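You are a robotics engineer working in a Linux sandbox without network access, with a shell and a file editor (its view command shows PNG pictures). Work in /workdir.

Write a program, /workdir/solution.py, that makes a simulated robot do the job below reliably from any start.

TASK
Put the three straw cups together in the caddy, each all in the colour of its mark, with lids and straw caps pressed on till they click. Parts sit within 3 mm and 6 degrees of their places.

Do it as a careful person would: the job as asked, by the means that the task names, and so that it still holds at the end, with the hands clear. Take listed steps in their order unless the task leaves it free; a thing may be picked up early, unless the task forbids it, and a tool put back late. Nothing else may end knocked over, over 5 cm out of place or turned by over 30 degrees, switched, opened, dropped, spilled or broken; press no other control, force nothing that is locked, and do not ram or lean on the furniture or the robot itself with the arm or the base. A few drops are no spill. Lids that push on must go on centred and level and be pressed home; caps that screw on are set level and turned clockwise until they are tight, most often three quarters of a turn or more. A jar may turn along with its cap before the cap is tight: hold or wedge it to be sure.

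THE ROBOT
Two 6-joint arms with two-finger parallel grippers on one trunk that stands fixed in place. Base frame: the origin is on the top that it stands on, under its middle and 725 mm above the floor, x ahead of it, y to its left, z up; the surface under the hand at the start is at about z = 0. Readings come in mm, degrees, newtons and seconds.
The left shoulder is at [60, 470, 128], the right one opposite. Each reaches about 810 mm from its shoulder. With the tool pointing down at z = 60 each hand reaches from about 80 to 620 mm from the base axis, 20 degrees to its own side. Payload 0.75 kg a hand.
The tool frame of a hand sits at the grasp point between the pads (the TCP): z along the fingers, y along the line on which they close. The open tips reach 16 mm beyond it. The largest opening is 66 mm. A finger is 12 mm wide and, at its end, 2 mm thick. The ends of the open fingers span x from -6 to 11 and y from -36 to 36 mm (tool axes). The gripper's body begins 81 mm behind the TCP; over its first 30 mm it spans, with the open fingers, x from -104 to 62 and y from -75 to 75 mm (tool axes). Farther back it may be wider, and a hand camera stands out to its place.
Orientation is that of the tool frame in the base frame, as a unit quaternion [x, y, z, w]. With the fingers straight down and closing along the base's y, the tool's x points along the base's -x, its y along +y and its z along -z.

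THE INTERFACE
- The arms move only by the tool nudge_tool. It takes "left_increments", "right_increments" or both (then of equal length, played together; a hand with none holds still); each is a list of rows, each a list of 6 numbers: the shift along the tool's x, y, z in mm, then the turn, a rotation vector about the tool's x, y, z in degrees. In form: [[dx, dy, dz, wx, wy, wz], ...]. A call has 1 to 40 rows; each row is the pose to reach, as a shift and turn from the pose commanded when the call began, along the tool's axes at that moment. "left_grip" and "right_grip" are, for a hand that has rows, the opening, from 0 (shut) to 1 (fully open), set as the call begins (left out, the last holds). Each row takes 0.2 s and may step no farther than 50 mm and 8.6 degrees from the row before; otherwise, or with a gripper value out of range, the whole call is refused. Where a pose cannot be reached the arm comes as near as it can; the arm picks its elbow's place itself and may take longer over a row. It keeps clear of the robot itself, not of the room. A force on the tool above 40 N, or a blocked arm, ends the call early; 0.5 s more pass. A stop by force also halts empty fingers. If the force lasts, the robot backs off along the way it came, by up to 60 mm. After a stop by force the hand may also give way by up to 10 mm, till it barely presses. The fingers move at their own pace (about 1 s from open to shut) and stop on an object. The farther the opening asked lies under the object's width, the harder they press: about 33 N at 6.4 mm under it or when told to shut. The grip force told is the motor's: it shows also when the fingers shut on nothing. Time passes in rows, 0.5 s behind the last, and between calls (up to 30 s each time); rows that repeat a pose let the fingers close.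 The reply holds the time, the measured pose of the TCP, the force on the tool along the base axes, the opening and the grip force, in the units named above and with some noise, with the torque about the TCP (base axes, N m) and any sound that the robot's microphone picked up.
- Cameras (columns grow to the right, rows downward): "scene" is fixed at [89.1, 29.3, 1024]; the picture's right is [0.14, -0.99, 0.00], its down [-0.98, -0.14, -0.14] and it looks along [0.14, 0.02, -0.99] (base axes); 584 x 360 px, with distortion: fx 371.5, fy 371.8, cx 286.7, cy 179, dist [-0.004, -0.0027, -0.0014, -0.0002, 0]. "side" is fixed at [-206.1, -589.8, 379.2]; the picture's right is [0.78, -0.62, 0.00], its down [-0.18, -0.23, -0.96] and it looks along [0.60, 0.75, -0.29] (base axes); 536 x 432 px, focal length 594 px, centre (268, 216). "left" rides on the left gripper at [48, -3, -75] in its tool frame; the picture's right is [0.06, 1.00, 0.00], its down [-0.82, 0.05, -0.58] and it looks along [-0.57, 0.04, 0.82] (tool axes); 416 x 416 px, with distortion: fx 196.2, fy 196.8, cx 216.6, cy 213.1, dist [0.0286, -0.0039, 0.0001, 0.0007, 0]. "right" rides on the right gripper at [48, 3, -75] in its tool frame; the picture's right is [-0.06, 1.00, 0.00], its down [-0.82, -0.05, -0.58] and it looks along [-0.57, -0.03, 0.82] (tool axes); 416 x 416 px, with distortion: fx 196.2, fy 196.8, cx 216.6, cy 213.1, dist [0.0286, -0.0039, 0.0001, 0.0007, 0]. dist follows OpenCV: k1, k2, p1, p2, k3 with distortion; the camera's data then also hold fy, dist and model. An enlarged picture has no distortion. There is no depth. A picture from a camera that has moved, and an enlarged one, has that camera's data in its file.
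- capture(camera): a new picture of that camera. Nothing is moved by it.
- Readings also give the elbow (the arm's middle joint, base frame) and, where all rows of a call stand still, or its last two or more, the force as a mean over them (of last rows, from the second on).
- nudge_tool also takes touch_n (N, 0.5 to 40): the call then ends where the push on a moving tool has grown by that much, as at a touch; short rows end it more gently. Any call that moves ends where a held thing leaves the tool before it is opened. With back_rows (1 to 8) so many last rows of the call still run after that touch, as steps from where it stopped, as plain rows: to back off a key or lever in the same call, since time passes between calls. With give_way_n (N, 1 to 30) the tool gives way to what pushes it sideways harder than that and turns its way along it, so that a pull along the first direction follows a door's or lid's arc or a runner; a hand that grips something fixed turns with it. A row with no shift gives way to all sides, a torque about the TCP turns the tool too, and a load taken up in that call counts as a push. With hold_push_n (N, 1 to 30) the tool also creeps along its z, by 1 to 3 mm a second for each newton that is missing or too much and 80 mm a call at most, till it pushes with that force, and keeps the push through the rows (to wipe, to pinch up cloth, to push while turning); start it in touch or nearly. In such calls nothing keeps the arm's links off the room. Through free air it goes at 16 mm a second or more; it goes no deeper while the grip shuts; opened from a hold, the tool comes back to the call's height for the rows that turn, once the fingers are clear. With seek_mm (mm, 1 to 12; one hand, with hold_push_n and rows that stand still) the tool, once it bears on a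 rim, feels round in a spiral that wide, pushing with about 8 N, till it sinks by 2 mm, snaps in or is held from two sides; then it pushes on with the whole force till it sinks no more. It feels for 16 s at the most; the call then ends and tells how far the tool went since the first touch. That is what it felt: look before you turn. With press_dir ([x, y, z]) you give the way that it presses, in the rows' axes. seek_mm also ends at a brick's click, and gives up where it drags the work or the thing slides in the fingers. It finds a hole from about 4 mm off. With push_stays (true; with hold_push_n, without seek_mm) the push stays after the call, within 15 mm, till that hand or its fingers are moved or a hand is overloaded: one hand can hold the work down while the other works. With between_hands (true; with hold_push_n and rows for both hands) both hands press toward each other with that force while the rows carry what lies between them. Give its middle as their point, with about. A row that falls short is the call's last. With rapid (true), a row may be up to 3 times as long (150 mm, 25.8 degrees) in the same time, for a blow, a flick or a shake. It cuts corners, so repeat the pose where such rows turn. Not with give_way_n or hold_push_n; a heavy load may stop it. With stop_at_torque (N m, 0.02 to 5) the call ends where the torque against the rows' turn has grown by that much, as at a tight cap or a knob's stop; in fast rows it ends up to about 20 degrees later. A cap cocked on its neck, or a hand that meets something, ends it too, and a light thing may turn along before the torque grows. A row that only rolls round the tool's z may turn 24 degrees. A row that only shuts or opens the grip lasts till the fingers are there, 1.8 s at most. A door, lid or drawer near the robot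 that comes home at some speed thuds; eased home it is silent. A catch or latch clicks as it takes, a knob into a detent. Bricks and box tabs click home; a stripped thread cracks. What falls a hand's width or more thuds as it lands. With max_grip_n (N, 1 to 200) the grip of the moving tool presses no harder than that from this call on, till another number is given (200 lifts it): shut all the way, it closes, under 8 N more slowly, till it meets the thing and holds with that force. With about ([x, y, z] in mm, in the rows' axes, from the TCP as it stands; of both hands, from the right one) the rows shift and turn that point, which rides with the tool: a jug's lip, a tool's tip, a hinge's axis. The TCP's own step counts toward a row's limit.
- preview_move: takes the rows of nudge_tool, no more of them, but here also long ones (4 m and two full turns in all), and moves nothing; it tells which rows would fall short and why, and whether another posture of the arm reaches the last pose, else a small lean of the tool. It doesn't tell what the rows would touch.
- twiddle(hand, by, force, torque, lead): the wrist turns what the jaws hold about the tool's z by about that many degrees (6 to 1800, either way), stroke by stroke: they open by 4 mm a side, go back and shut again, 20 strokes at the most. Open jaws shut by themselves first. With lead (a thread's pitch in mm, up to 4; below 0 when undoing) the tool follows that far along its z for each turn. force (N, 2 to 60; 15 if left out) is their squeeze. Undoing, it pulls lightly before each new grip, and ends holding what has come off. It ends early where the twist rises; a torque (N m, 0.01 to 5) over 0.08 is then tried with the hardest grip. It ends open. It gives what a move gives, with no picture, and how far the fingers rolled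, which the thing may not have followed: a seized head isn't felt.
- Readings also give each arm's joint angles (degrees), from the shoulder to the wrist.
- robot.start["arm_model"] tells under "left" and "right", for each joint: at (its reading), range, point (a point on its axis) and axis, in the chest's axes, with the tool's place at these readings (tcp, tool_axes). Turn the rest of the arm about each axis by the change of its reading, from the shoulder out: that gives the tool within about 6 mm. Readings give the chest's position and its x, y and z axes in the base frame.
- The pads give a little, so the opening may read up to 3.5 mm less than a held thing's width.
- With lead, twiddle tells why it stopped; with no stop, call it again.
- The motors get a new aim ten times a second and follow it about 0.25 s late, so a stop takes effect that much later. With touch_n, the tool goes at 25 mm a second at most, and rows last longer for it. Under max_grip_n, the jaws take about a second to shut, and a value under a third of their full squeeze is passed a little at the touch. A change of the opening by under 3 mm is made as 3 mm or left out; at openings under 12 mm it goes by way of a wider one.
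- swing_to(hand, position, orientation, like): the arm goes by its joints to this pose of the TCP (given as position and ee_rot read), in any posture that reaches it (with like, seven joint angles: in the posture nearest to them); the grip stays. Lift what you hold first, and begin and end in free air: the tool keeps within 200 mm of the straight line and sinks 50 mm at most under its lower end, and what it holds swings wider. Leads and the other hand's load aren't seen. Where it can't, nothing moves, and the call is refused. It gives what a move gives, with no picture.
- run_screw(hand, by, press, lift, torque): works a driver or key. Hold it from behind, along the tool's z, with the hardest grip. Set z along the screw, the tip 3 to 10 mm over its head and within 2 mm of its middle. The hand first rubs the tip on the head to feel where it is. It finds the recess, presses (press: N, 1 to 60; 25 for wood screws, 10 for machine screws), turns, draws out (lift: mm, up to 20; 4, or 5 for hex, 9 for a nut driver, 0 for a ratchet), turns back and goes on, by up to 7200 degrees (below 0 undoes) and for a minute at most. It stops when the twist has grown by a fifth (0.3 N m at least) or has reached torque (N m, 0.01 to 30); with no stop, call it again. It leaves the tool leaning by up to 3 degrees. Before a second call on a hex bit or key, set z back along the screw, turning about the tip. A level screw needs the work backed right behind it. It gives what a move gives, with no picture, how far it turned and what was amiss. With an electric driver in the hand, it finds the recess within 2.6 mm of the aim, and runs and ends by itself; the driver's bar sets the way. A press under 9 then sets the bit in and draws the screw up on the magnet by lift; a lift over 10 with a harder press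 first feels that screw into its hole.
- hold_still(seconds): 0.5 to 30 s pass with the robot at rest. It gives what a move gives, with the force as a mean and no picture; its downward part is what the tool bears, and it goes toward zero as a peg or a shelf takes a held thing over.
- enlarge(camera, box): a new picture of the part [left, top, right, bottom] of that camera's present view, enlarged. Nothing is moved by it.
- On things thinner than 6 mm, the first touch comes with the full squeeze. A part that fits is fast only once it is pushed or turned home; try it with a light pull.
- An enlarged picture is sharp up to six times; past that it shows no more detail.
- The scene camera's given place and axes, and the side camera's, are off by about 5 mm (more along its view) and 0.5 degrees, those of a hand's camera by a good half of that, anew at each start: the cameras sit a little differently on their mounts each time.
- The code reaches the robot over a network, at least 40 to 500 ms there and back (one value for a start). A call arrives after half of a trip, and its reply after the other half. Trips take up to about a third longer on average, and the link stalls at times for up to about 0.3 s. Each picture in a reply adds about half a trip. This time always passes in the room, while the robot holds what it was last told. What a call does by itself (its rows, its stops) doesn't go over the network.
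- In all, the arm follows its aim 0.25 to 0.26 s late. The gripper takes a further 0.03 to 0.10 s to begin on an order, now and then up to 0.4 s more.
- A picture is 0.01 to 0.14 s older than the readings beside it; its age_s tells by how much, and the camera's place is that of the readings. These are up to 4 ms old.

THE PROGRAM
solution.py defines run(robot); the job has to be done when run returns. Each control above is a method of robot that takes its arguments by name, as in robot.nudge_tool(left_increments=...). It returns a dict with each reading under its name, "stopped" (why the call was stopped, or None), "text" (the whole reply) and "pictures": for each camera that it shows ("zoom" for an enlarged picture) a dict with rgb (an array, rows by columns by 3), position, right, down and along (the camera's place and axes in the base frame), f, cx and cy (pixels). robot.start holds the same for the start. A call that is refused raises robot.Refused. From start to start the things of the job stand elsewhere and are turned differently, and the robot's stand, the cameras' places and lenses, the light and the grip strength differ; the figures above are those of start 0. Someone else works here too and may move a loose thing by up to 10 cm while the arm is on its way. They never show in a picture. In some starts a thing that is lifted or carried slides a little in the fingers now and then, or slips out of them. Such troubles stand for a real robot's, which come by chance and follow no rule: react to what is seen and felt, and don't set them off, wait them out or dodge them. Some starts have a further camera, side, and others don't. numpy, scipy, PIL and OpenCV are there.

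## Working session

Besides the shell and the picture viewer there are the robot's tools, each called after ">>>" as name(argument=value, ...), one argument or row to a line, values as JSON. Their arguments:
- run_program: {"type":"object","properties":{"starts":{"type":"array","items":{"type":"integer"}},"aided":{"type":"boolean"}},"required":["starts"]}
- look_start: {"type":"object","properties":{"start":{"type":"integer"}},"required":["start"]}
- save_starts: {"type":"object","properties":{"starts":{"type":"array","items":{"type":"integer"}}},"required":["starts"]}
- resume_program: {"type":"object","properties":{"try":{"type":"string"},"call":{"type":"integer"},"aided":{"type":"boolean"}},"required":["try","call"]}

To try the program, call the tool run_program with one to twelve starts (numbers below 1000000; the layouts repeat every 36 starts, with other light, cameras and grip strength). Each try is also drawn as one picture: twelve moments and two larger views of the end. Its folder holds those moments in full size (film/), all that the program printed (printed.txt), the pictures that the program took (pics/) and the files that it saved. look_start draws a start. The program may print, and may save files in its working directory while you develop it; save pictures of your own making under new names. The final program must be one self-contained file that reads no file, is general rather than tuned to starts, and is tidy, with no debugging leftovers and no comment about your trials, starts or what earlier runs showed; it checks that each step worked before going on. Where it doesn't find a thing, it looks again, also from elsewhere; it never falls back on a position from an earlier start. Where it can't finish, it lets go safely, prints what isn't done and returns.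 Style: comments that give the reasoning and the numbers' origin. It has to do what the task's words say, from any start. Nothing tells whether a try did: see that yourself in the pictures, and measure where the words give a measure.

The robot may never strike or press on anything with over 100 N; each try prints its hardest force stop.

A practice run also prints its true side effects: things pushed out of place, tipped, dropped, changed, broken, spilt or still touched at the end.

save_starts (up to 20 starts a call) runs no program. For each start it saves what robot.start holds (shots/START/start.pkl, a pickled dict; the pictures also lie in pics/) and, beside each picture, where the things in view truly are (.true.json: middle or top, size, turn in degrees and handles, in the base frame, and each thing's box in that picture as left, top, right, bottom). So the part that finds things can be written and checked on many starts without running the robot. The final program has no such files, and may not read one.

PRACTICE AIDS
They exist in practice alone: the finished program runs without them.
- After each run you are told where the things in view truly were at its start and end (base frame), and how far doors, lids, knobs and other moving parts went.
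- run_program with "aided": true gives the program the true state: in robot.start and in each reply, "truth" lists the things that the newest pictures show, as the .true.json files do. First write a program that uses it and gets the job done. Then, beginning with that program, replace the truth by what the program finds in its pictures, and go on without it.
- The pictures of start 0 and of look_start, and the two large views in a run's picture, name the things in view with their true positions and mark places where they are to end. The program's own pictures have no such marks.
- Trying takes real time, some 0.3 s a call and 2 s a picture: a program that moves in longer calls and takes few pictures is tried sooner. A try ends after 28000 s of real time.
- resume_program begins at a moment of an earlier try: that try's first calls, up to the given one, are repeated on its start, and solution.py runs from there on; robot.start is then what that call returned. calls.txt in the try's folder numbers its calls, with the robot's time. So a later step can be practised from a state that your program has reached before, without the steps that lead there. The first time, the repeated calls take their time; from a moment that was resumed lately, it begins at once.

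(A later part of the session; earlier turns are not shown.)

```bash
cd /workdir && cat src/g_plan.py src/h_survey.py
```

```text
# ---------------------------------------------------------------- clearances and paths

def skin(shape):
    """Points all over a shape, close enough that no part of the hand slips between them."""
    if not hasattr(shape, "skin"):
        spacing = 5.0 if shape.radius < 80 else 8.0 if shape.radius < 140 else 18.0
        points = []
        for cloud in shape.clouds:
            for a, b, c in cloud[ConvexHull(cloud).simplices]:
                n = int(max(np.linalg.norm(b - a), np.linalg.norm(c - a), np.linalg.norm(c - b)) / spacing) + 2
                u, v = np.triu_indices(n + 1)
                points.append(a + np.outer(u / n, b - a) + np.outer(1 - v / n, c - a))
        points = np.vstack(points)
        shape.skin = points[np.unique(np.round(points / spacing), axis=0, return_index=True)[1]]
    return shape.skin


class Room:
    """Everything that one arm has to keep clear of, as points."""

    def __init__(self, station, arm, without=(), other_arm=True, extra=()):
        self.arm, self.floor = arm, station.floor
        bodies = [(t.shape, t.T) for t in station.things.values() if t not in without and t is not arm.held]
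        bodies += station.fixtures + (station.other(arm).bodies() if other_arm else []) + list(extra)
        self.points = np.vstack([apply(T, skin(shape)) for shape, T in bodies])
        self.tree = cKDTree(self.points)

    def distance(self, shape, T, far=40.0):
        near = self.tree.query_ball_point(apply(T, shape.middle), shape.radius + far)
        if not near:
            return far
        X = apply(inv(T), self.points[near])
        X = X[np.all((X > shape.corners.min(0) - far) & (X < shape.corners.max(0) + far), axis=1)]
        return min(far, shape.distance(X).min()) if len(X) else far

    def clearance(self, q, width, carrying=False):
        """The least distance of the hand and forearm from anything. Only on a journey do the table
        under the fingers and the held part count; at work the fingertips may come within 1 mm of it."""
        bodies = self.arm.bodies(q, width)[:4]
        if carrying and self.arm.held:
            bodies.append((self.arm.held.shape, bodies[2][1] @ self.arm.in_hand))
        lowest = [apply(T, shape.corners)[:, 2].min() - self.floor for shape, T in bodies]
        least = min(lowest + [40.0]) if carrying or min(lowest) < 1 else min(lowest[2:] + [40.0])
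        for shape, T in bodies:
            if least > -15:
                least = min(least, self.distance(shape, T))
        return least

    def detours(self, start, goal):
        """Corners of joint paths: direct, with the shoulder raised to pass over things, or at random."""
        yield [start, goal]
        lift, fold = np.array([0, -1, 0, 0, 0, 0]) * DEG, np.array([0, -1, 0.6, 0, 0, 0]) * DEG
        for k in (8, 16, 26, 38):
            yield [start, (start + goal) / 2 + k * lift, goal]
            yield [start, start + k * lift, goal + k * lift, goal]
            yield [start, start + k * fold, goal + k * fold, goal]
        chance = np.random.default_rng(0)
        for _ in range(60):
            offsets = chance.normal(size=(2, 6)) * [8, 10, 14, 10, 14, 0] * DEG + 14 * lift
            yield [start, start + offsets[0], goal + offsets[1], goal]

    def route(self, goal, width):
        """Joint places from here to goal."""
        arm, start = self.arm, self.arm.q
        ends = self.clearance(start, width, True), self.clearance(goal, width, True)
        best = None
        for corners in self.detours(start, goal):
            if min(arm.chain.margin(q) for q in corners[1:]) < 0.5:
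                continue
            path = []
            for a, b in zip(corners, corners[1:]):
                swept = max(np.abs(b - a) @ [650, 650, 450, 250, 250, 120] / 45, np.abs(b - a).max() / (7 * DEG))
                n = int(swept) + 2
                path += [a + (b - a) * (k + 1) / n for k in range(n)]
            # A swinging arm strays by a centimetre or two, so 28 mm are wanted except near the ends.
            spare = np.inf
            for k, q in enumerate(path):
                wanted = min(28, ends[0] - 2 + 3 * k, ends[1] - 2 + 3 * (len(path) - 1 - k))
                spare = min(spare, self.clearance(q, width, True) - wanted)
                if best is not None and spare < best[0]:
                    break
            if spare >= 0:
                return path
            if best is None or spare > best[0]:
                best = spare, path
        if best is None or best[0] < -10:
            raise Trouble(f"no free way for the {arm.side} arm")
        return best[1]


# ---------------------------------------------------------------- grasps

Handling = collections.namedtuple("Handling", "width opening force entry")
Hold = collections.namedtuple("Hold", "cost arm grasp spin skew", defaults=(0, 0))
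# Width where it is gripped, opening to pass over it, grip force, and its way from first touch to its seat.
HANDLING = {"beaker": Handling(58.3, 66, 14, CADDY_TOP - WELL_FLOOR), "lid": Handling(18.4, 34, 200, 7),
            "straw": Handling(8, 26, 16, 98), "cap": Handling(17, 32, 200, 10),
            "upturned beaker": Handling(53, 66, 14, 0), "upturned lid": Handling(59.6, 66, 16, 0),
            "upturned cap": Handling(17, 32, 200, 0)}
STANDOFF = 40.0     # the hand goes to and from a part along its fingers for this far
HOVER = 14.0        # a part is first looked at this far above its first touch


def grasps(style):
    """(cost, tool pose in the part's axes). The fingers close across the part's axis and are pitched
    against it with the camera toward the foot, since the wrist cannot roll the camera to the top."""
    def grasp(pitch, height, x, z):
        R = tool_axes(0, pitch * DEG)
        return pose(UP * height - R @ [x, 0, z], R)

    def on_stub(pitch, foot):
        """With the lowest corner of the fingertips 1 mm above a shoulder at that height."""
        sine = np.sin(pitch * DEG)
        return grasp(pitch, foot + 1 + (6.5 - 4 * sine) * sine, 4 * sine, 16)

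    if style.startswith("upturned"):    # from its foot's side, a lid by its rim, and slanted so as to tip it over
        height = {"upturned beaker": 10, "upturned lid": 9, "upturned cap": 9}[style]
        return [(0, grasp(180 + p, height, 0, 10)) for p in (-50, -42, -32, 32, 42, 50)]
    if style == "beaker":
        return [(abs(p - 15) / 100, grasp(p, 80 - p / 15, 0, 6)) for p in (0, 15, 30, 45, 60, 80)]
    if style == "lid":
        return [(abs(p - 15) / 100, on_stub(p, 11.5)) for p in (0, 15, 30, 42, 52)]
    if style == "straw":     # under the collar where the fingers can get there, else above it
        return ([(abs(p - 65) / 100, grasp(p, 113, 0, 10)) for p in (55, 65, 80)]
                + [(0.6, grasp(p, 116, 0, 12.5)) for p in (78, 90, -90, -78)]       # for one that lies
                + [(0.5, on_stub(p, 130)) for p in (0, 20, 40)])
    # A cap is taken so deep that the fingertips end 2 mm over the table when it lies on its side.
    lying_down = [(abs(p - 80) / 100, grasp(p, 10, 0, 16 - (6.5 - 6.5 * abs(np.cos(p * DEG))) / abs(np.sin(p * DEG))))
                  for p in (90, 80, 70, 105, 120, -90, -70, -55)]
    # Out of a tight corner it can also be fetched by its two ends, though not be put on that way.
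    by_ends = [(0.3, pose(UP * 10, rot([s * 90 * DEG, 0, 0])) @ pose(-13 * UP)) for s in (1, -1)]
    return lying_down + by_ends + [(0.3, grasp(p, 10, 0, 9)) for p in (0, 25, 45)]


GRASPS = {style: grasps(style) for style in HANDLING}
SPINS = np.arange(0, 360, 12) * DEG


def spun(T, spin):
    """A round part's pose turned about its axis; at 0 its x points down, or ahead if it stands."""
    z = T[:3, 2]
    x = -UP if abs(z[2]) < 0.7 else heading(0)
    x = unit(x - z * (x @ z))
    return pose(T[:3, 3], np.c_[x, np.cross(z, x), z] @ rot(UP * spin))


def best_hold(room, part, T, grasp, lift):
    """The best way to have a part at T in this grasp, with room to come and go; or None."""
    arm, opening, ranked = room.arm, HANDLING[part.style].opening, []
    for spin in SPINS:
        tool = spun(T, spin) @ grasp
        if tool[2, 2] > 0.2:
            continue
        qs = []
        for way in (tool, tool @ pose(-STANDOFF * UP), shifted(tool, UP * lift)):
            qs.append(arm.solve(way, 3))
            if qs[-1] is None or np.abs(qs[-1] - qs[0]).max() > 35 * DEG:
                break
        else:
            # Near a joint's end or the outstretched arm there is no room left for corrections.
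            margin = min(min(arm.chain.margin(q), q[2] / DEG - 20) for q in qs)
            ranked.append((5 / np.clip(margin, 2, 30), spin, qs))
    best = None
    for cost, spin, qs in sorted(ranked, key=lambda r: r[0]):
        if best and cost + 10 / 30 > best.cost:
            break
        free = room.clearance(qs[0], opening)
        if free > 2.5:
            free = min(free, room.clearance(qs[1], opening), room.clearance(qs[2], opening))
        if free > 2.5 and (best is None or cost + 10 / min(free, 30) < best.cost):
            best = Hold(cost + 10 / min(free, 30), arm, grasp, spin)
    return best


# ---------------------------------------------------------------- survey

SURVEY_FLOOR = 140.0    # with the usual clearance on top, a hand passes over any straw that was overlooked
LOOSE_VIEW = information([12] * 3, [5] * 3)     # a picture from a hand that is not calibrated yet


class Survey(Station):
    """Finds the things and calibrates arms and cameras on them."""

    def travel(self, arm, q, **options):
        if not arm.anchored:
            arm.anchor()
        arm.learned *= 0.6      # what was learned holds only in part for another posture
        try:
            arm.follow(Room(self, arm).route(q, arm.width), **options)
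        finally:
            self.carry(arm)

    def carry(self, arm):
        if arm.held:
            arm.held.T = arm.pose @ arm.in_hand

    def park(self, arm):
        """Beside the work and well above it, out of the scene camera's way."""
        side = np.sign(arm.shoulder[1])
        q = arm.solve(pose(arm.shoulder + [230, 50 * side, 190], tool_axes(-12 * DEG * side)))
        if np.abs(q - arm.q).max() > 5 * DEG:
            self.travel(arm, q, rest=0)

    def scene_tiles(self):
        """The work area in overlapping enlarged pictures of about 1 mm a pixel."""
        lens = self.lens("scene")
        uv = lens.project(box(np.linspace(30, 590, 8), np.linspace(-430, 490, 12), (0, 90)))
        uv = np.clip(uv, 0, lens.size)
        low, high, size = uv.min(0), uv.max(0), lens.size / 2.6
        counts = np.ceil((high - low - 0.25 * size) / (0.75 * size)).astype(int)
        views = []
        for middle in itertools.product(*(np.linspace(a + s / 2, b - s / 2, n)
                                          for a, b, s, n in zip(low, high, size, counts))):
            if np.all(np.abs(uv - middle) < 0.4 * size, axis=1).sum() > 2:
                corners = lens.on_level(np.array([middle - size / 2, middle + size / 2]), 0)
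                views.append(self.look("scene", corners, 0))
        return views

    def viewpoints(self, arm, target, count):
        """Postures that show the target above the fingers and differ as much as they can, so that
        the errors of the single joints can be told apart."""
        room, found = Room(self, arm), []
        toward = np.arctan2(*(target - arm.shoulder)[1::-1])
        for yaw, pitch, lean, reach, off in itertools.product(
                range(-150, 151, 25), (-15, 10, 35, 55), (-25, 0, 25), (170, 260), (-20, 20)):
            R = tool_axes(toward + yaw * DEG, pitch * DEG, lean * DEG)
            sight = R @ rot([off * DEG, 0, 0]) @ rot([0, -12 * DEG, 0]) @ UP
            T = pose(target - sight * (reach + 60) - R @ self.mounts[arm.side][:3, 3], R)
            q = arm.solve(T, 12)
            if q is not None and room.clearance(q, FULL_OPENING, True) > 35:
                found.append(q)
        if not found:
            return []
        spread = np.array(found) * [3, 2, 2, 1.5, 1.5, 0.6]
        chosen = [int(np.argmin(np.linalg.norm(spread - np.median(spread, axis=0), axis=1)))]
        while len(chosen) < min(count, len(found)):
            chosen.append(int(np.argmax(np.linalg.norm(spread[:, None] - spread[chosen], axis=2).min(1))))
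        tour = [chosen.pop(0)]
        while chosen:
            tour.append(chosen.pop(int(np.argmin(np.abs(np.array(found)[chosen] - found[tour[-1]]).sum(1)))))
        return [found[k] for k in tour]

    def side_views(self, room, target, rises, distances):
        """Free postures whose camera looks at the target from so many degrees up and mm away."""
        arm = room.arm
        for yaw, rise, pitch, distance in itertools.product(range(0, 360, 20), rises, (15, 45), distances):
            R = tool_axes(yaw * DEG, pitch * DEG)
            eye = target + distance * (UP * np.sin(rise * DEG) - heading(yaw * DEG) * np.cos(rise * DEG))
            q = arm.solve(pose(eye - R @ self.mounts[arm.side][:3, 3], R), 8)
            if q is not None and room.clearance(q, arm.width, True) > 35:
                yield q, distance

    def missing(self):
        return [(kind, colour) for kind in SHAPES for colour in COLOURS if f"{colour} {kind}" not in self.things]

    def search(self, views):
        """Looks for the missing parts as they are laid out. One that got away may lie any way up."""
        for kind, colour in self.missing():
            if kind == "straw" or not getattr(self.lost.get(f"{colour} {kind}"), "handled", False):
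                part = self.find(kind, colour, views)
                if part:
                    DBG('  found', part.name, part.match, part.middle, part.T[:3, 2])
                    part.rest_at(part.T)
                    self.things[part.name] = part
        self.place_holder()

    def place_holder(self):
        """The holder lies under the row of straws; those that are left in it tell where it has gone."""
        feet = {t.name: t.T[:3, 3] * [1, 1, 0] for t in self.things.values() if t.in_holder}
        if len(feet) == 3:
            middle = np.mean(list(feet.values()), axis=0)
            row = np.linalg.svd(list(feet.values()) - middle)[2][0]
            T = pose(middle, rot(UP * np.arctan2(row[1], row[0])))
            self.things["holder"] = Thing("holder", None, HOLDER, T)
            self.holes = {name: apply(inv(T), foot) for name, foot in feet.items()}
        elif "holder" in self.lost and "holder" not in self.things:
            holder = self.things["holder"] = self.lost["holder"]
            if feet:
                now, before = np.array(list(feet.values())), apply(holder.T, [self.holes[name] for name in feet])
                R = rot(turn_between(before[-1] - before[0], now[-1] - now[0]))
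                holder.T = pose(now.mean(0) - R @ before.mean(0), R) @ holder.T

    def look_around(self, wanted, places):
        """Carries a hand's camera over these places and then over the whole table, and hands each
        picture to `wanted` till that returns True."""
        for target in list(places) + list(box((110, 400), (0, 300, -300), [0])):
            arms = sorted(self.arms.values(), key=lambda a: np.linalg.norm(a.shoulder - target) + 300 * bool(a.held))
            for arm in arms:
                postures = self.viewpoints(arm, target, 2)
                for q in postures:
                    with contextlib.suppress(Trouble):
                        self.park(self.other(arm))
                        self.travel(arm, q)
                        if wanted(self.look(arm.side)):
                            return
                if postures:
                    break

    def landmarks(self):
        return [t for t in self.things.values() if t.kind != "holder"]

    def calibrate(self, arm, views):
        """Adds views of the caddy and the parts around it from many postures, and fits the arm to them."""
        marks, caddy, good = self.landmarks(), self.things["caddy"], 0
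        for q in self.viewpoints(arm, caddy.middle, 7):
            try:
                self.travel(arm, q)
            except Trouble:
                continue
            view = self.look(arm.side)
            self.align(view, marks, 7 if good < 2 else 3)
            kept = [(t.T, t.expected, t.belief) for t in marks]
            for t in marks:
                t.expect(t.T, information([0.5] * 3, [0.1] * 3))
            self.fit(marks, [view], (10, 5, 2.5), noise=LOOSE_VIEW)
            DBG('view', arm.side, round(caddy.match, 2), view.offset[:3], view.offset[3:] / DEG)
            for t, (T, expected, belief) in zip(marks, kept):
                t.T, t.expected, t.belief = T, expected, belief
            if caddy.match > 0.5:
                views.append(view)
                good += 1
                if good in (1, 2, 4):
                    self.fit(marks, views, (2,), calibrate=True)
        self.park(arm)
        return good

    def survey(self):
        self.floor = SURVEY_FLOOR
        for arm in self.arms.values():
            self.park(arm)
        whole, tiles = self.look("scene"), self.scene_tiles()
        found = []

        def seen_in(*views):
            found.extend(filter(None, map(self.find_caddy, views)))
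            return bool(found)

        if not seen_in(whole, *tiles):
            self.look_around(lambda view: seen_in(view, self.look("scene")), [])
            for arm in self.arms.values():
                self.park(arm)
            tiles = self.scene_tiles()
            if not seen_in(*tiles):
                raise Trouble("the caddy was not found")
        caddy = self.things["caddy"] = max(found, key=lambda c: c.seen)
        caddy.rest_at(pose(caddy.T[:3, 3] * [1, 1, 0], rot(UP * np.arctan2(caddy.T[1, 0], caddy.T[0, 0]))))
        self.fit([caddy], tiles, (6, 3, 1.5), calibrate=True)
        self.search(tiles)
        own = list(self.fixtures)
        self.fixtures = own + self.find_leaflets([whole])
        views = list(tiles)
        for arm in self.arms.values():
            self.calibrate(arm, views)
        self.fit(self.landmarks(), views, (2,), calibrate=True)
        whole.T = self.camera(whole)[0]
        wide = [whole] + views[len(tiles):]
        self.fixtures = own
        self.fixtures = own + self.find_leaflets(wide)
        for t in self.landmarks():
            if t.match < 0.4 and t is not caddy:
                del self.things[t.name]
        self.search(views)
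        for t in self.landmarks():
            if t.kind == "cap":
                self.turn_round(t, views)
        self.fit(self.landmarks(), views, (1.5, 1), calibrate=True)
        self.place_holder()
        self.fixtures += self.map_table(wide)
        self.floor = 0.0
```

```bash
cd /workdir && cat src/h_trace.py src/i_planner.py
```

```text
# ---------------------------------------------------------------- parts that got away

class Tracer(Survey):
    """Finds a part wherever and however it has come to rest."""

    def explained(self, view, colour, X, leaflets=False):
        """For each point: does a known thing of that colour lie on the same line of sight?"""
        caddy, known = self.things["caddy"], np.zeros(len(X), bool)
        for shape, T, other in self.in_the_way(view) + [(caddy.shape.patches[colour], caddy.T, colour)]:
            if other == colour or (leaflets and shape is LEAFLET):
                eye = apply(inv(T), view.T[:3, 3])
                known |= np.isfinite(shape.hit(eye, apply(inv(T), X) - eye, 3))
        return known

    def clues(self, views, kind, colour):
        """Places of patches of the colour that nothing accounts for, the likeliest by size and place first."""
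        area, found = {"beaker": 4500, "lid": 2700, "straw": 1100, "cap": 300}[kind], []
        last = self.lost.get(f"{colour} {kind}")
        for view in views:
            for blob in self.blobs(view, colour):
                X = view.on_level(blob[::3], 15)
                X = X[~self.explained(view, colour, X, leaflets=True)]
                share = len(X) and 3 * len(X) * (view.depth(X.mean(0)) / view.f[0]) ** 2 / area
                if share > 0.12 and on_table(X.mean(0)):
                    away = np.linalg.norm((X.mean(0) - last.middle)[:2]) if last else 0
                    found.append((abs(np.log(share)) + away / 200, X.mean(0)))
        return [place for _, place in sorted(found, key=lambda clue: clue[0])]

    def close_views(self, target):
        """A place in enlarged pictures: from two sides that differ and show much of it, and from above."""
        around, near = target + box((-75, 75), (-75, 75), (-15, 60)), target + ring(20, 0, 8)
        views, sights = [], [unit(target - self.lens("scene").T[:3, 3])]
        options = [(arm, q, distance) for arm in self.arms.values() for q, distance in
                   self.side_views(Room(self, arm, other_arm=False), target, (30, 45), (300, 400))]

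        def worth(option):
            arm, q, distance = option
            lens = self.lens(arm.side, q)
            apart = np.linalg.norm(np.cross(sights, unit(target - lens.T[:3, 3])), axis=1).min()
            return self.in_sight(lens, near).mean() + apart - distance / 1000 - bool(arm.held)

        for _ in range(min(5, len(options))):
            arm, q, _ = options.pop(int(np.argmax([worth(option) for option in options])))
            with contextlib.suppress(Trouble):
                self.park(self.other(arm))
                self.travel(arm, q)
                views.append(self.look(arm.side, around, 0))
                sights.append(unit(target - views[-1].T[:3, 3]))
            if len(views) == 2:
                break
        for arm in self.arms.values():
            self.park(arm)
        views.append(self.look("scene", around, 0))
        for view in views:
            view.noise = OTHER_VIEW[view.camera]
        return views

    def lumps(self, colour, views, target):
        """The two largest clouds of points near the target that no picture shows in another colour."""
        grid = box(range(-90, 91, 3), range(-90, 91, 3), range(2, 150, 3)).reshape(61, -1, 3) + target * [1, 1, 0]
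        votes = []
        for view in views:
            uv, slack = view.project(grid), 1 + 2 * int(2 * view.f[0] / view.depth(target))     # 2 mm each way
            votes.append((view.sample(cv2.dilate(view.map(colour), np.ones((slack, slack))), uv) > 0.5) & view.inside(uv))
        kept = np.sum(votes, axis=0) >= 2
        X, possible, new = grid[kept], True, False
        for view, vote in zip(views, votes):
            seen = self.in_sight(view, X)
            possible, new = possible & (vote[kept] | ~seen), new | (vote[kept] & seen & ~self.explained(view, colour, X))
        kept[kept] = possible & new
        labels = ndimage.label(kept.reshape(61, 61, -1), np.ones((3, 3, 3)))[0].reshape(kept.shape)
        sizes = np.bincount(labels[kept], minlength=1)
        return [grid[labels == k] for k in np.argsort(-sizes)[:2] if sizes[k] > 20]

    def inspect(self, kind, colour, target):
        """Tries the part every likely way up in close pictures of a place; the best account or None."""
        views, shape, best = self.close_views(target), SHAPES[kind], None
        room = Room(self, self.arms["left"], other_arm=False)
        for X in self.lumps(colour, views, target):
            middle = X.mean(0)
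            axes = list(np.linalg.svd(X - middle, full_matrices=False)[2]) + [UP]
            axes += [heading(yaw) for yaw in YAWS[:4]] if kind == "cap" else []
            poses = [along(middle - s * axis * shape.length / 2, s * axis) for axis in axes for s in (1, -1)]
            if kind == "straw":     # from either end, as the other may be hidden
                poses = [along(middle + axis * foot, axis) for axis in (axes[0], -axes[0])
                         for foot in (((X - middle) @ axis).min() + 2, ((X - middle) @ axis).max() - 2 - shape.length)]
            for T in poses:
                part = Thing(kind, colour, shape, T)
                part.expect(T, information([10] * 3, [20] * 3))
                self.reset(views)
                self.fit([part], views, (10, 6, 3, 1.5, 1))
                # It has to rest on something; that also tells a lid from one that lies on its stub.
                lowest = part.corners[:, 2].min()
                score = part.seen * (1 if lowest > -4 and min(lowest, room.distance(shape, part.T)) < 4 else 0.6)
                DBG('      try', len(X), part.match, score, lowest, part.T[:3, 2], part.middle)
                if part.match > 0.45 and self.shows(part, views) and not self.overlaps(part) and (not best or score > best[0]):
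                    best = score, part.T, lowest
        if not best:
            return None
        _, T, lowest = best
        if abs(lowest) < 4 and not (kind == "straw" and T[2, 2] > 0.9):
            tilt = np.arccos(np.clip(T[2, 2], -1, 1))
            stable = np.round(tilt / (np.pi / 2)) * np.pi / 2       # a cap's tilt is hard to see
            tilt = stable if abs(tilt - stable) < (15 if kind == "cap" else 1.5) * DEG else tilt
            T = resting(shape, apply(T, shape.middle), tilt, np.arctan2(T[1, 2], T[0, 2]))
        return Thing(kind, colour, shape, T)

    def trace(self, views):
        """Follows up the clues to the missing parts in these views, then in pictures from other sides."""
        visited = collections.defaultdict(list)

        def follow_up(*views):
            self.search(views)
            for kind, colour in self.missing():
                places = visited[kind, colour]
                for place in self.clues(views, kind, colour):
                    if len(places) < 6 and all(np.linalg.norm(place - other) > 50 for other in places):
                        places.append(place)
                        part = self.inspect(kind, colour, place)
                        DBG('  inspected', colour, kind, place, part and (part.middle, part.T[:3, 2]))
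                        if part:
                            self.things[part.name], part.handled = part, True
                            break
            return not self.missing()

        self.floor = SURVEY_FLOOR
        try:
            if not follow_up(*views):
                last = [t.middle * [1, 1, 0] for name, t in self.lost.items() if name not in self.things]
                self.look_around(follow_up, last[:2])
        finally:
            self.floor = 0.0


# ---------------------------------------------------------------- choosing how to move a part

BASES = {"lid": "beaker", "straw": "lid", "cap": "straw"}
# A seated part's foot along the axis of the part that takes it.
SEATS = {"lid": BEAKER.length - 7, "straw": BEAKER_FLOOR - (BEAKER.length - 7), "cap": 130.0}
LIFT = 35.0     # a part is raised this far before it travels
# Degrees from upright at which a part may be let go on the table: those at which it stays come first.
SET_DOWN_TILTS = {"beaker": (0, 88, 20, 65), "lid": (0, 25, 50), "straw": (89, 70, 45), "cap": (90, 0, 65, 115, 40)}
Plan = collections.namedtuple("Plan", "cost hold stopover")


class Planner(Tracer):
    """Chooses arm, grasp and, where one grasp will not do, a place to set a part down on the way."""

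    def base(self, part):
        return self.things.get(f"{part.colour} {BASES[part.kind]}" if part.kind in BASES else "caddy")

    def planned_seat(self, kind, colour):
        caddy = self.things["caddy"]
        if kind == "beaker":
            return caddy.T @ pose([(caddy.shape.marks.index(colour) - 1) * WELL_PITCH, WELL_Y, WELL_FLOOR])
        return shifted(self.planned_seat(BASES[kind], colour), UP * SEATS[kind])

    def cup(self, part):
        """The parts of its own cup, which the grasps are made to clear."""
        return [t for t in self.things.values() if t.colour == part.colour and (t.done or t is part)]

    def carrier(self, part):
        return next((arm for arm in self.arms.values() if arm.held is part), None)

    def lift(self, part):
        """An upright straw has to come out of the holder or the lid, and rise over it."""
        if part.kind == "straw" and part.T[2, 2] > 0.9:
            return 58.0 if part.in_holder else HANDLING["straw"].entry + HOVER
        return LIFT

    def holds(self, part, T, lift, ways, finished=False, seated=False):
        """Those of the ways (holds by a key) that serve for the part at T, with their cost there.
        finished: with beakers, lids and straws already in the caddy."""
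        without, extra = self.cup(part) if seated else [part], []
        if finished:
            earlier = [t for t in self.things.values() if t.kind in BASES.values()]
            without = earlier + [part]
            extra = [(t.shape, self.planned_seat(t.kind, t.colour)) for t in earlier
                     if not (seated and t.colour == part.colour)]
        rooms = {arm: Room(self, arm, without, False, extra) for arm in self.arms.values()}
        found = {key: best_hold(rooms[way.arm], part, T, way.grasp, lift) for key, way in ways.items()
                 if not (seated and abs(way.grasp[2, 1]) > 0.5)}
        return {key: hold._replace(cost=hold.cost + GRASPS[part.style][key[1]][0]) for key, hold in found.items() if hold}

    def ways(self, part):
        return {(side, k): Hold(0, arm, grasp) for side, arm in self.arms.items()
                for k, (_, grasp) in enumerate(GRASPS[part.style])}

    def picks(self, part, finished=False):
        arm = self.carrier(part)
        if arm:
            return {("held", 0): Hold(0, arm, inv(arm.in_hand))}
        seated = np.linalg.norm(gap(part.T, self.planned_seat(part.kind, part.colour))[:3]) < 12
        found = self.holds(part, part.T, self.lift(part), self.ways(part), finished, seated)
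        if part.kind == "cap" and not seated and not finished and not any(h.cost < 2.5 for h in found.values()):
            for skew in np.array([12, -12, 24, -24]) * DEG:     # in a tight corner it is taken askew
                for key, hold in self.holds(part, part.turned(skew), LIFT, self.ways(part)).items():
                    if key not in found or hold.cost + 2 * abs(skew) < found[key].cost:
                        found[key] = hold._replace(cost=hold.cost + 2 * abs(skew), skew=skew)
        return found

    def places(self, part, ways, finished=False):
        seat = self.planned_seat(part.kind, part.colour)
        return self.holds(part, seat, HANDLING[part.kind].entry + HOVER, ways, finished, True)

    @staticmethod
    def pairing(first, second):
        """The cheapest grasp that serves at both ends, as a plan; or None."""
        both = [Plan(first[key].cost + second[key].cost, first[key], None) for key in first if key in second]
        return min(both, key=lambda plan: plan.cost, default=None)

    def free_spots(self, part):
        """Places on bare wood that both arms reach, those with most room around them first."""
        spots = box(np.arange(120, 440, 30), np.arange(-270, 271, 30), [0])
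        room = Room(self, self.arms["left"], [part], other_arm=False)
        free = cKDTree(room.points[:, :2]).query(spots[:, :2])[0]
        bare = self.unknown.query(spots[:, :2])[0]
        caddy = self.things["caddy"]
        free = np.minimum(free, caddy.shape.distance(apply(inv(caddy.T), spots + 10 * UP)) - 40)
        score = np.minimum(free, 90) - 0.15 * np.linalg.norm(spots - [240, 0, 0], axis=1)
        chosen = []
        for k in np.argsort(-score):
            if (min(free[k], bare[k] + 10) > max(45, part.shape.length / 2 + 10)
                    and all(np.linalg.norm(spots[k] - p) > 50 for p in chosen)):
                chosen.append(spots[k])
        return chosen

    def relay(self, part, picks, finished=False):
        """A plan to set the part down where another grasp can take it on to its seat; or None."""
        places, best = self.places(part, self.ways(part), finished), None
        for count, spot in enumerate(self.free_spots(part)[:8]):
            if best and count >= (2 if best.cost < 4 else 4):
                break
            standing = part.kind in ("beaker", "lid")
            for T in [pose(spot)] if standing else [resting(part.shape, spot, LYING[part.kind], yaw) for yaw in YAWS]:
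                first = self.pairing(picks, self.holds(part, T, LIFT, picks))
                second = first and self.pairing(self.holds(part, T, LIFT, places, finished), places)
                if second and (best is None or first.cost + second.cost < best.cost):
                    best = Plan(first.cost + second.cost, first.hold, T)
        return best

    def anywhere(self, part, tilts):
        """A plan to set the part down on a free spot at the first of these tilts that can be had; or None."""
        picks, spots = self.picks(part), self.free_spots(part)[:5]
        for tilt, spot in itertools.product(tilts, spots):
            poses = [resting(part.shape, spot, tilt * DEG, yaw) for yaw in YAWS]
            plans = [(self.pairing(picks, self.holds(part, T, LIFT, picks)), T) for T in poses]
            plans = [plan._replace(stopover=T) for plan, T in plans if plan]
            if plans:
                return min(plans, key=lambda plan: plan.cost)
        return None

    def direct(self, part):
        picks = self.picks(part)
        return None if part.upturned else self.pairing(picks, self.places(part, picks))

    def plan(self, part):
        """A cost over 3 means little room or reach, so a second grasp is then considered."""
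        plan = self.direct(part)
        if part.upturned:
            # A lid is stood on edge past its balance, which lies at 86 degrees; the others are laid down.
            plan = self.anywhere(part, (62, 70, 77) if part.kind == "lid" else (88, 100, 110))
        elif not plan or plan.cost > 3:
            relay = self.relay(part, self.picks(part))
            plan = relay if relay and (not plan or relay.cost + 0.5 < plan.cost) else plan
        if not plan and not self.carrier(part):     # it may come to lie better elsewhere
            plan = self.anywhere(part, SET_DOWN_TILTS[part.kind])
        if not plan:
            raise Trouble(f"no grasp takes the {part.name} to its place")
        return plan

    def rescue(self, cap):
        """A plan to move a cap now, if the finished cups would leave too little room to take it."""
        later = min([hold.cost for hold in self.picks(cap, True).values()], default=np.inf)
        if later < 1.6:
            return None
        picks = self.picks(cap)
        if min([hold.cost for hold in picks.values()], default=np.inf) < later - 0.3:
            return self.relay(cap, picks, True)
        return None
```

```bash
cd /workdir && cat src/j_hands.py
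```

```text
# ---------------------------------------------------------------- handling one part

POISE = 4.0     # a part is centred this far above its first touch


class Hands(Planner):
    """Picks, sets down and fits parts, by eye."""

    def seat(self, part):
        """Where the part belongs on its base as that was last seen."""
        base = self.base(part)
        if part.kind == "beaker":
            return self.planned_seat(part.kind, part.colour)
        if part.kind == "straw":        # upright through the bore
            return pose(apply(base.T, BORE * UP) + UP * (SEATS["straw"] - BORE))
        return base.T @ pose(UP * SEATS[part.kind])

    def mouth(self, part):
        """Points around the opening that takes the part."""
        seat, entry = self.seat(part), HANDLING[part.kind].entry
        radius, depth = {"beaker": (50, 5), "lid": (30, 35), "straw": (30, 20), "cap": (8, 40)}[part.kind]
        return apply(seat, np.vstack([ring(radius, entry, 8), ring(radius, entry - depth, 8)]))

    def offset(self, part):
        """The part against its seat: sideways where the two meet and upward (mm), and its tilt."""
        D, entry = inv(self.seat(part)) @ part.T, HANDLING[part.kind].entry
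        return np.hypot(*apply(D, UP * max(entry - D[2, 3], 0))[:2]), D[2, 3], np.arccos(min(D[2, 2], 1))

    def journey(self, arm, goal, **options):
        """Travels to a pose, with the other arm parked."""
        q = arm.solve(goal, 0.5)
        if q is None:
            raise Trouble(f"the {arm.side} arm cannot reach there")
        self.park(self.other(arm))
        self.travel(arm, q, **options)

    def sight(self, part, views, reaches=(6, 3, 1.5), rise=1.0, lean=0.3):
        """Refits a resting part; False if it is not where it was."""
        before = part.T
        part.rest_at(before, rise, lean)
        self.fit([part], views, reaches)
        DBG('    sight', part.name, part.match, part.kind != 'caddy' and self.filled(part, views), part.T[:3, 3] - before[:3, 3])
        if not self.shows(part, views):
            part.T = before
            return False
        return True

    def lose(self, thing):
        self.lost[thing.name] = self.things.pop(thing.name)
        if thing.in_holder and "holder" in self.things:
            self.lose(self.things["holder"])

    # ---- picking

    def take(self, part, hold):
        """Closes the fingers on a part where it is."""
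        arm, how = hold.arm, HANDLING[part.style]

        def tool(back=0.0):
            return spun(part.turned(hold.skew), hold.spin) @ hold.grasp @ pose(-back * UP)

        def check(reaches):
            views = [self.look(arm.side, part.corners, 14)]
            if not self.sight(part, views, reaches):
                raise Trouble(f"the {part.name} is not where it was")
            return views

        self.journey(arm, tool(STANDOFF), **{arm.side + "_grip": how.opening / FULL_OPENING})
        views = check((8, 4, 2, 1.2))
        if part.kind == "cap" and self.turn_round(part, views):
            raise Trouble(f"the {part.name} lies the other way round")
        if np.linalg.norm(arm.miss(tool(STANDOFF), (0, 0, 0))[:3]) > 4:
            arm.correct(tool(STANDOFF - 8))
        # The open fingers pass a wide part by less than 4 mm, so they are centred before they get there.
        arm.glide(tool(24 if how.width > 50 else 9), 6, speed=10)
        if how.width > 50:
            arm.settle(tool(15), 1.5, height=3)
        arm.correct(tool(1))
        check((3, 1.5, 1))
        if not arm.settle(tool(), 1.3, height=1.2) and np.linalg.norm(arm.miss(tool(), (0, 0, 0))[:3]) > 3:
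            raise Trouble(f"the fingers did not get around the {part.name}")
        arm.grip(0, how.force)
        arm.held, arm.in_hand, arm.attempts = part, inv(hold.grasp), 0
        part.handled = True
        if hold.skew:       # the pads may turn it square, or it may jam askew
            part.T = part.turned(hold.skew / 2)
            check((5, 2.5, 1.2))
            arm.in_hand = inv(arm.pose) @ part.T
        DBG('    gripped', arm.width)
        self.feel(arm)

    def pick(self, part, hold):
        arm, part.clicked = hold.arm, False
        self.take(part, hold)
        rise = self.lift(part) * (part.T[:3, 2] if self.lift(part) > LIFT else UP)
        arm.glide(shifted(arm.pose, rise), 8, speed=12)
        self.carry(arm)
        self.in_hand(arm, [self.look(arm.side, part.corners)])

    def gripping(self, arm):
        """The pads give, so a held part reads up to 3.5 mm narrower than it is."""
        width = HANDLING[arm.held.style].width
        if arm.held.kind == "cap":      # it can be held by its ends or askew
            width = np.ptp(apply(arm.in_hand, CAP.corners)[:, 1])
        return -5.5 < arm.width - width < (7 if arm.held.kind == "straw" else 3)     # or by its collar

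    def feel(self, arm):
        if not self.gripping(arm):
            raise Trouble(f"the {arm.held.name} is not between the fingers")

    def in_hand(self, arm, views, base=None):
        """Measures how the part sits in the hand, and with it where its base is."""
        part, tool = arm.held, arm.pose
        self.feel(arm)
        self.carry(arm)
        before, base_before = part.T, base and base.T

        def trial(T, under):
            part.expect(T, self.grip_belief(tool, T))
            if base:
                base.rest_at(under, 1.0, 0.4)
            self.reset(views)
            self.fit([part] + [base] * bool(base), views, (5, 2.5, 1.2))
            return part.seen, base and base.seen

        T, under = before, base_before
        most = trial(T, under)[0]
        if base and base.kind == "straw" and base.match < 0.6:      # it may have been pushed over in the bore
            bore = self.bore(part)
            leans = [pose(bore, rot(turn)) @ pose(-bore) @ self.seat(base) for turn in ring(5.5 * DEG, 0, 6)]
            under = max([under, self.seat(base)] + leans, key=lambda lean: trial(T, lean)[1])
            most = trial(T, under)[0]
        if part.match < 0.6:        # it may have swung between the pads, or slid down along them
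            guesses = []
            for swing, slide in itertools.product((0, 7, -7, 15, -15, 25, -25, 38, -38), (0, 6, 13)):
                guess = tool @ pose(10 * UP, rot([0, swing * DEG, 0])) @ pose(-10 * UP) @ inv(tool) @ before
                guess = shifted(guess, -slide * unit(UP - tool[:3, 1] * tool[2, 1]))
                part.expect(guess, self.grip_belief(tool, guess))
                guesses.append((self.fit_alone(part, views[:1], (6, 3, 1.2)).seen, part.T))
            for _, guess in sorted(guesses, key=lambda guess: -guess[0])[:3]:
                seen = trial(guess, under)[0]
                if seen > 1.15 * most + 3:
                    most, T = seen, guess
            trial(T, under)
        DBG('    in hand', part.name, T is before and under is base_before, part.match, round(part.seen), self.filled(part, views),
            gap(before, part.T) / np.r_[1, 1, 1, DEG, DEG, DEG], base and (base.match, round(base.seen), gap(base_before, base.T)[:3]))
        if not self.shows(part, views):
            part.T = before
            raise Trouble(f"the {part.name} was not seen in the hand")
        arm.in_hand = inv(tool) @ part.T
        if base and not self.shows(base, views):
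            base.T = base_before
            raise Trouble(f"the {base.name} is not where it was")

    @staticmethod
    def grip_belief(tool, T):
        """Flat pads leave a part free to slide along them and to swing about the line between them."""
        A = carried_to(T, tool @ pose(10 * UP))
        return A.T @ information([3, 0.4, 3], [1.2, 6, 1.2], tool[:3, :3]) @ A

    # ---- watching

    def foresee(self, view, things, noise):
        """What an enlarged picture (0.45 mm a pixel) would tell about two things, its own error aside."""
        H, A = np.zeros((12, 12)), np.vstack([carried_to(view.T, thing.T) for thing in things])
        for s, thing in zip((slice(0, 6), slice(6, 12)), things):
            edges = self.edges(view, thing, 0)
            if edges:
                H[s, s] = edges.normal_form(view.T, thing.T, 1)[0] * (view.depth(thing.middle) / view.f[0] / 0.45) ** 2
        return H - H @ A @ np.linalg.solve(noise + A.T @ H @ A, A.T @ H)

    def watch(self, arm, enough):
        """The cameras to watch the fitting by. Where the hand's own and the scene camera leave more
        doubt than `enough` (mm), the other hand goes where its camera adds most."""
        part, helper = arm.held, self.other(arm)
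        things, target = (part, self.base(part)), apply(self.seat(part), UP * HANDLING[part.kind].entry)
        known = (self.foresee(self.lens(arm.side), things, VIEW_NOISE[arm.side])
                 + self.foresee(self.lens("scene"), things, OTHER_VIEW["scene"]))
        known[:6, :6] += self.grip_belief(arm.pose, part.T)
        known[6:, 6:] += information([15, 15, 1], [1.5, 1.5, 10])
        between = np.hstack([carried_to(part.T, pose(target))[:3], -carried_to(things[1].T, pose(target))[:3]])

        def doubt(H):
            return np.sqrt(np.diag(between @ np.linalg.inv(H) @ between.T) @ [1, 1, 0.2])

        DBG('    own doubt', doubt(known))
        if doubt(known) < enough:
            return [arm.side, "scene"]
        found = []
        for q, distance in self.side_views(Room(self, helper), target, (12, 28), (210, 290)):
            added = self.foresee(self.lens(helper.side, q), things, OTHER_VIEW[helper.side])
            found.append((doubt(known + added) + distance / 4000, q))
        for value, q in sorted(found, key=lambda f: f[0])[:4]:
            DBG('    watch', value)
            try:
                self.travel(helper, q)
                return [arm.side, "scene", helper.side]
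            except Trouble:
                continue
        return [arm.side, "scene"]

    def look_at_work(self, part, cameras, lid=None):
        """The part and the mouth of its base, from the working hand (the first camera) and the others."""
        self.carry(self.arms[cameras[0]])
        points = np.vstack([part.corners, lid.corners if lid else self.mouth(part)])
        views = [self.look(camera, points, 10) for camera in cameras]
        for view in views[1:]:
            view.noise = OTHER_VIEW[view.camera]
        return views

    # ---- fitting

    def lower(self, arm, goal, point, short=2.5):
        """Down to a pose; False if something holds the hand up by more than `short` mm.
        A joint may merely stick, so it is asked three times."""
        learned = arm.learned.copy()
        for _ in range(3):
            arm.correct(goal, point)
            self.carry(arm)
            miss = arm.miss(goal, point)
            DBG('      lower', miss[:3], miss[3:] / DEG)
            if miss[2] > -short:
                return True
        arm.learned = learned
        return False

    def centre(self, arm, tool, cameras):
        """Brings the held part just over its mouth. The chamfers take in about 3 mm."""
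        part, entry = arm.held, HANDLING[arm.held.kind].entry
        for _ in range(5):
            self.in_hand(arm, self.look_at_work(part, cameras), self.base(part))
            aside, height, tilt = self.offset(part)
            DBG('    offset', aside, height - entry, tilt / DEG)
            if aside < 1.3 and tilt < 2.5 * DEG and height < entry + POISE + 3:
                return
            if aside > 4 or tilt > 5 * DEG or height > entry + HOVER + 5:
                arm.glide(tool(entry + HOVER - 3), speed=10)
            arm.settle(tool(entry + POISE), 0.9, arm.in_hand[:3, 3], 2.0)
        if aside > 2.2:
            raise Trouble(f"the {part.name} could not be centred")

    def enter(self, arm, tool, cameras):
        """Takes the centred part down to its seat; False if it does not go in or does not click."""
        part, entry = arm.held, HANDLING[arm.held.kind].entry

        def lower(height, short=2.5):
            return self.lower(arm, tool(height), apply(arm.in_hand, UP * max(entry - height - 5, 0)), short)

        if part.kind == "beaker":       # it slides down the last millimetres by itself
            return lower(entry - 7, 4) and lower(0.5, 5)
        if part.kind == "straw":
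            return lower(entry - 6, 3) and all(lower(height, 6) for height in (74, 50, 26, 6))
        clicks = self.clicks
        lower(entry - 4)
        self.in_hand(arm, self.look_at_work(part, cameras), self.base(part))
        aside, height, tilt = self.offset(part)
        DBG('    entered', aside, height, tilt / DEG)
        if self.clicks == clicks and (aside > {"lid": 2.8, "cap": 1.8}[part.kind] or tilt > 7 * DEG):
            return False
        q, point = arm.solve(shifted(arm.pose, -UP * max(height, 0)), 0), apply(arm.in_hand, 15 * UP)
        if q is None:
            raise Trouble(f"the {arm.side} arm cannot press the {part.name} on")
        for newtons in (5, 12, 19, 26, 33):
            clicked, stopped = self.clicks > clicks, arm.push(q, point, newtons)
            DBG('      press', newtons, gap(arm.pose, arm.pose_at(q)) / np.r_[1, 1, 1, DEG, DEG, DEG], arm.force, arm.width)
            if stopped or clicked:      # one step past the click presses it home
                break
        arm.push(arm.q, point, 0)
        self.carry(arm)
        part.clicked = self.clicks > clicks
        return part.clicked

    def fit_on(self, arm):
        """Brings the held part onto its base, lets go and checks how it sits."""
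        part, entry = arm.held, HANDLING[arm.held.kind].entry
        room = Room(self, arm, self.cup(part), other_arm=False)
        hold = best_hold(room, part, self.seat(part), inv(arm.in_hand), entry + HOVER)
        if not hold:
            raise Trouble(f"the {part.name} cannot be put on as it is held")

        def tool(height):
            return spun(self.seat(part) @ pose(height * UP), hold.spin) @ inv(arm.in_hand)

        self.journey(arm, tool(entry + HOVER))
        cameras = self.watch(arm, 0.8 if part.kind == "beaker" else 0)
        for attempt in range(3):
            self.centre(arm, tool, cameras)
            if self.enter(arm, tool, cameras):
                break
            arm.glide(shifted(arm.pose, UP * max(entry + 8 - self.offset(part)[1], 5)), 6, speed=8)
            self.carry(arm)
            if attempt == 2:
                raise Trouble(f"the {part.name} did not go home")
            if len(cameras) < 3:
                cameras = self.watch(arm, 0)
        self.leave(arm, cameras)

    def leave(self, arm, cameras):
        """Lets go of a part in its place and checks how it sits."""
        part, base = arm.held, self.base(arm.held)
        lid = self.base(base) if part.kind == "cap" else None
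        if lid:
            self.straighten(arm, cameras)
        self.let_go(arm)
        views, below = self.look_at_work(part, cameras, lid), [base] + [lid] * bool(lid)
        part.rest_at(self.seat(part), 2, 2)
        for thing in below:
            thing.rest_at(thing.T, 1.0, 0.4)
        self.fit([part] + below, views, (5, 2.5, 1.2))
        DBG('    seated', part.match, base.match, self.offset(part), lid and self.lean(part) / DEG)
        part.done = self.shows(part, views) and self.seated(part)
        if not part.done:
            raise Trouble(f"the {part.name} does not sit in its place")

    def seated(self, part):
        """A straw can lean by 7 degrees in the bore; that is put right once its cap is on."""
        aside, height, tilt = self.offset(part)
        return (aside < 3 and abs(height) < 3 and tilt < (9 if part.kind == "straw" else 6) * DEG
                and (part.clicked or part.kind in ("beaker", "straw")))

    def bore(self, cap):
        return apply(self.base(self.base(cap)).T, BORE * UP)

    def lean(self, cap):
        """The straw runs from the lid's bore to the cap: the turn that would set it upright."""
        return turn_between(unit(cap.middle - self.bore(cap)), UP)

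    def straighten(self, arm, cameras):
        """A straw stays as its foot is put down, so by its cap it is held upright just off the floor."""
        cap, straw = arm.held, self.base(arm.held)
        lid = self.base(straw)
        for attempt in range(5):
            self.in_hand(arm, self.look_at_work(cap, cameras, lid), lid)
            turn, bore = rot(self.lean(cap)), self.bore(cap)
            straw.T = pose(cap.T[:3, 3], turn.T) @ pose(-SEATS["cap"] * UP)
            DBG('    lean', self.lean(cap) / DEG, straw.T[2, 3] - self.seat(straw)[2, 3])
            if np.linalg.norm(self.lean(cap)) < 2 * DEG or attempt == 4:
                break
            rise = self.seat(straw)[2, 3] + 3 - straw.T[2, 3]
            arm.settle(pose(bore - turn @ bore + UP * rise, turn) @ arm.pose, 0.6, arm.in_hand[:3, 3], 1.5, 3)
        straw.T[2, 3] = self.seat(straw)[2, 3]

    def set_upright(self, cap):
        hold = min(self.picks(cap).values(), key=lambda hold: hold.cost, default=None)
        if not hold:
            raise Trouble(f"no grasp reaches the {cap.name}")
        self.take(cap, hold)
        self.leave(hold.arm, self.watch(hold.arm, 0))

    def let_go(self, arm):
        self.carry(arm)
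        arm.grip(HANDLING[arm.held.style].opening)
        arm.held = None
        arm.glide(arm.pose @ pose(-STANDOFF * UP), 8, speed=10)

    def set_down(self, arm, T):
        """Puts the held part on the table at T."""
        part = arm.held
        hold = best_hold(Room(self, arm, other_arm=False), part, shifted(T, 1.5 * UP), inv(arm.in_hand), LIFT)
        if not hold:
            raise Trouble(f"the {part.name} cannot be set down as it is held")

        def tool(height):
            return spun(shifted(T, UP * height), hold.spin) @ inv(arm.in_hand)

        self.journey(arm, tool(LIFT))
        with contextlib.suppress(Trouble):      # unseen, it is still better on the table than in the hand
            self.in_hand(arm, [self.look(arm.side, part.corners)])
        self.feel(arm)
        arm.glide(tool(8), 8, speed=8)
        self.lower(arm, tool(0.5), arm.in_hand[:3, 3], 1.2)
        self.let_go(arm)
        part.T = T
        if part.upturned:
            self.lose(part)
            raise Trouble(f"the {part.name} was tipped over and has to be found again")
        if not self.sight(part, [self.look(arm.side, part.corners, 14)], (8, 4, 2, 1.2)):
            raise Trouble(f"the {part.name} did not stay where it was set down")
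```

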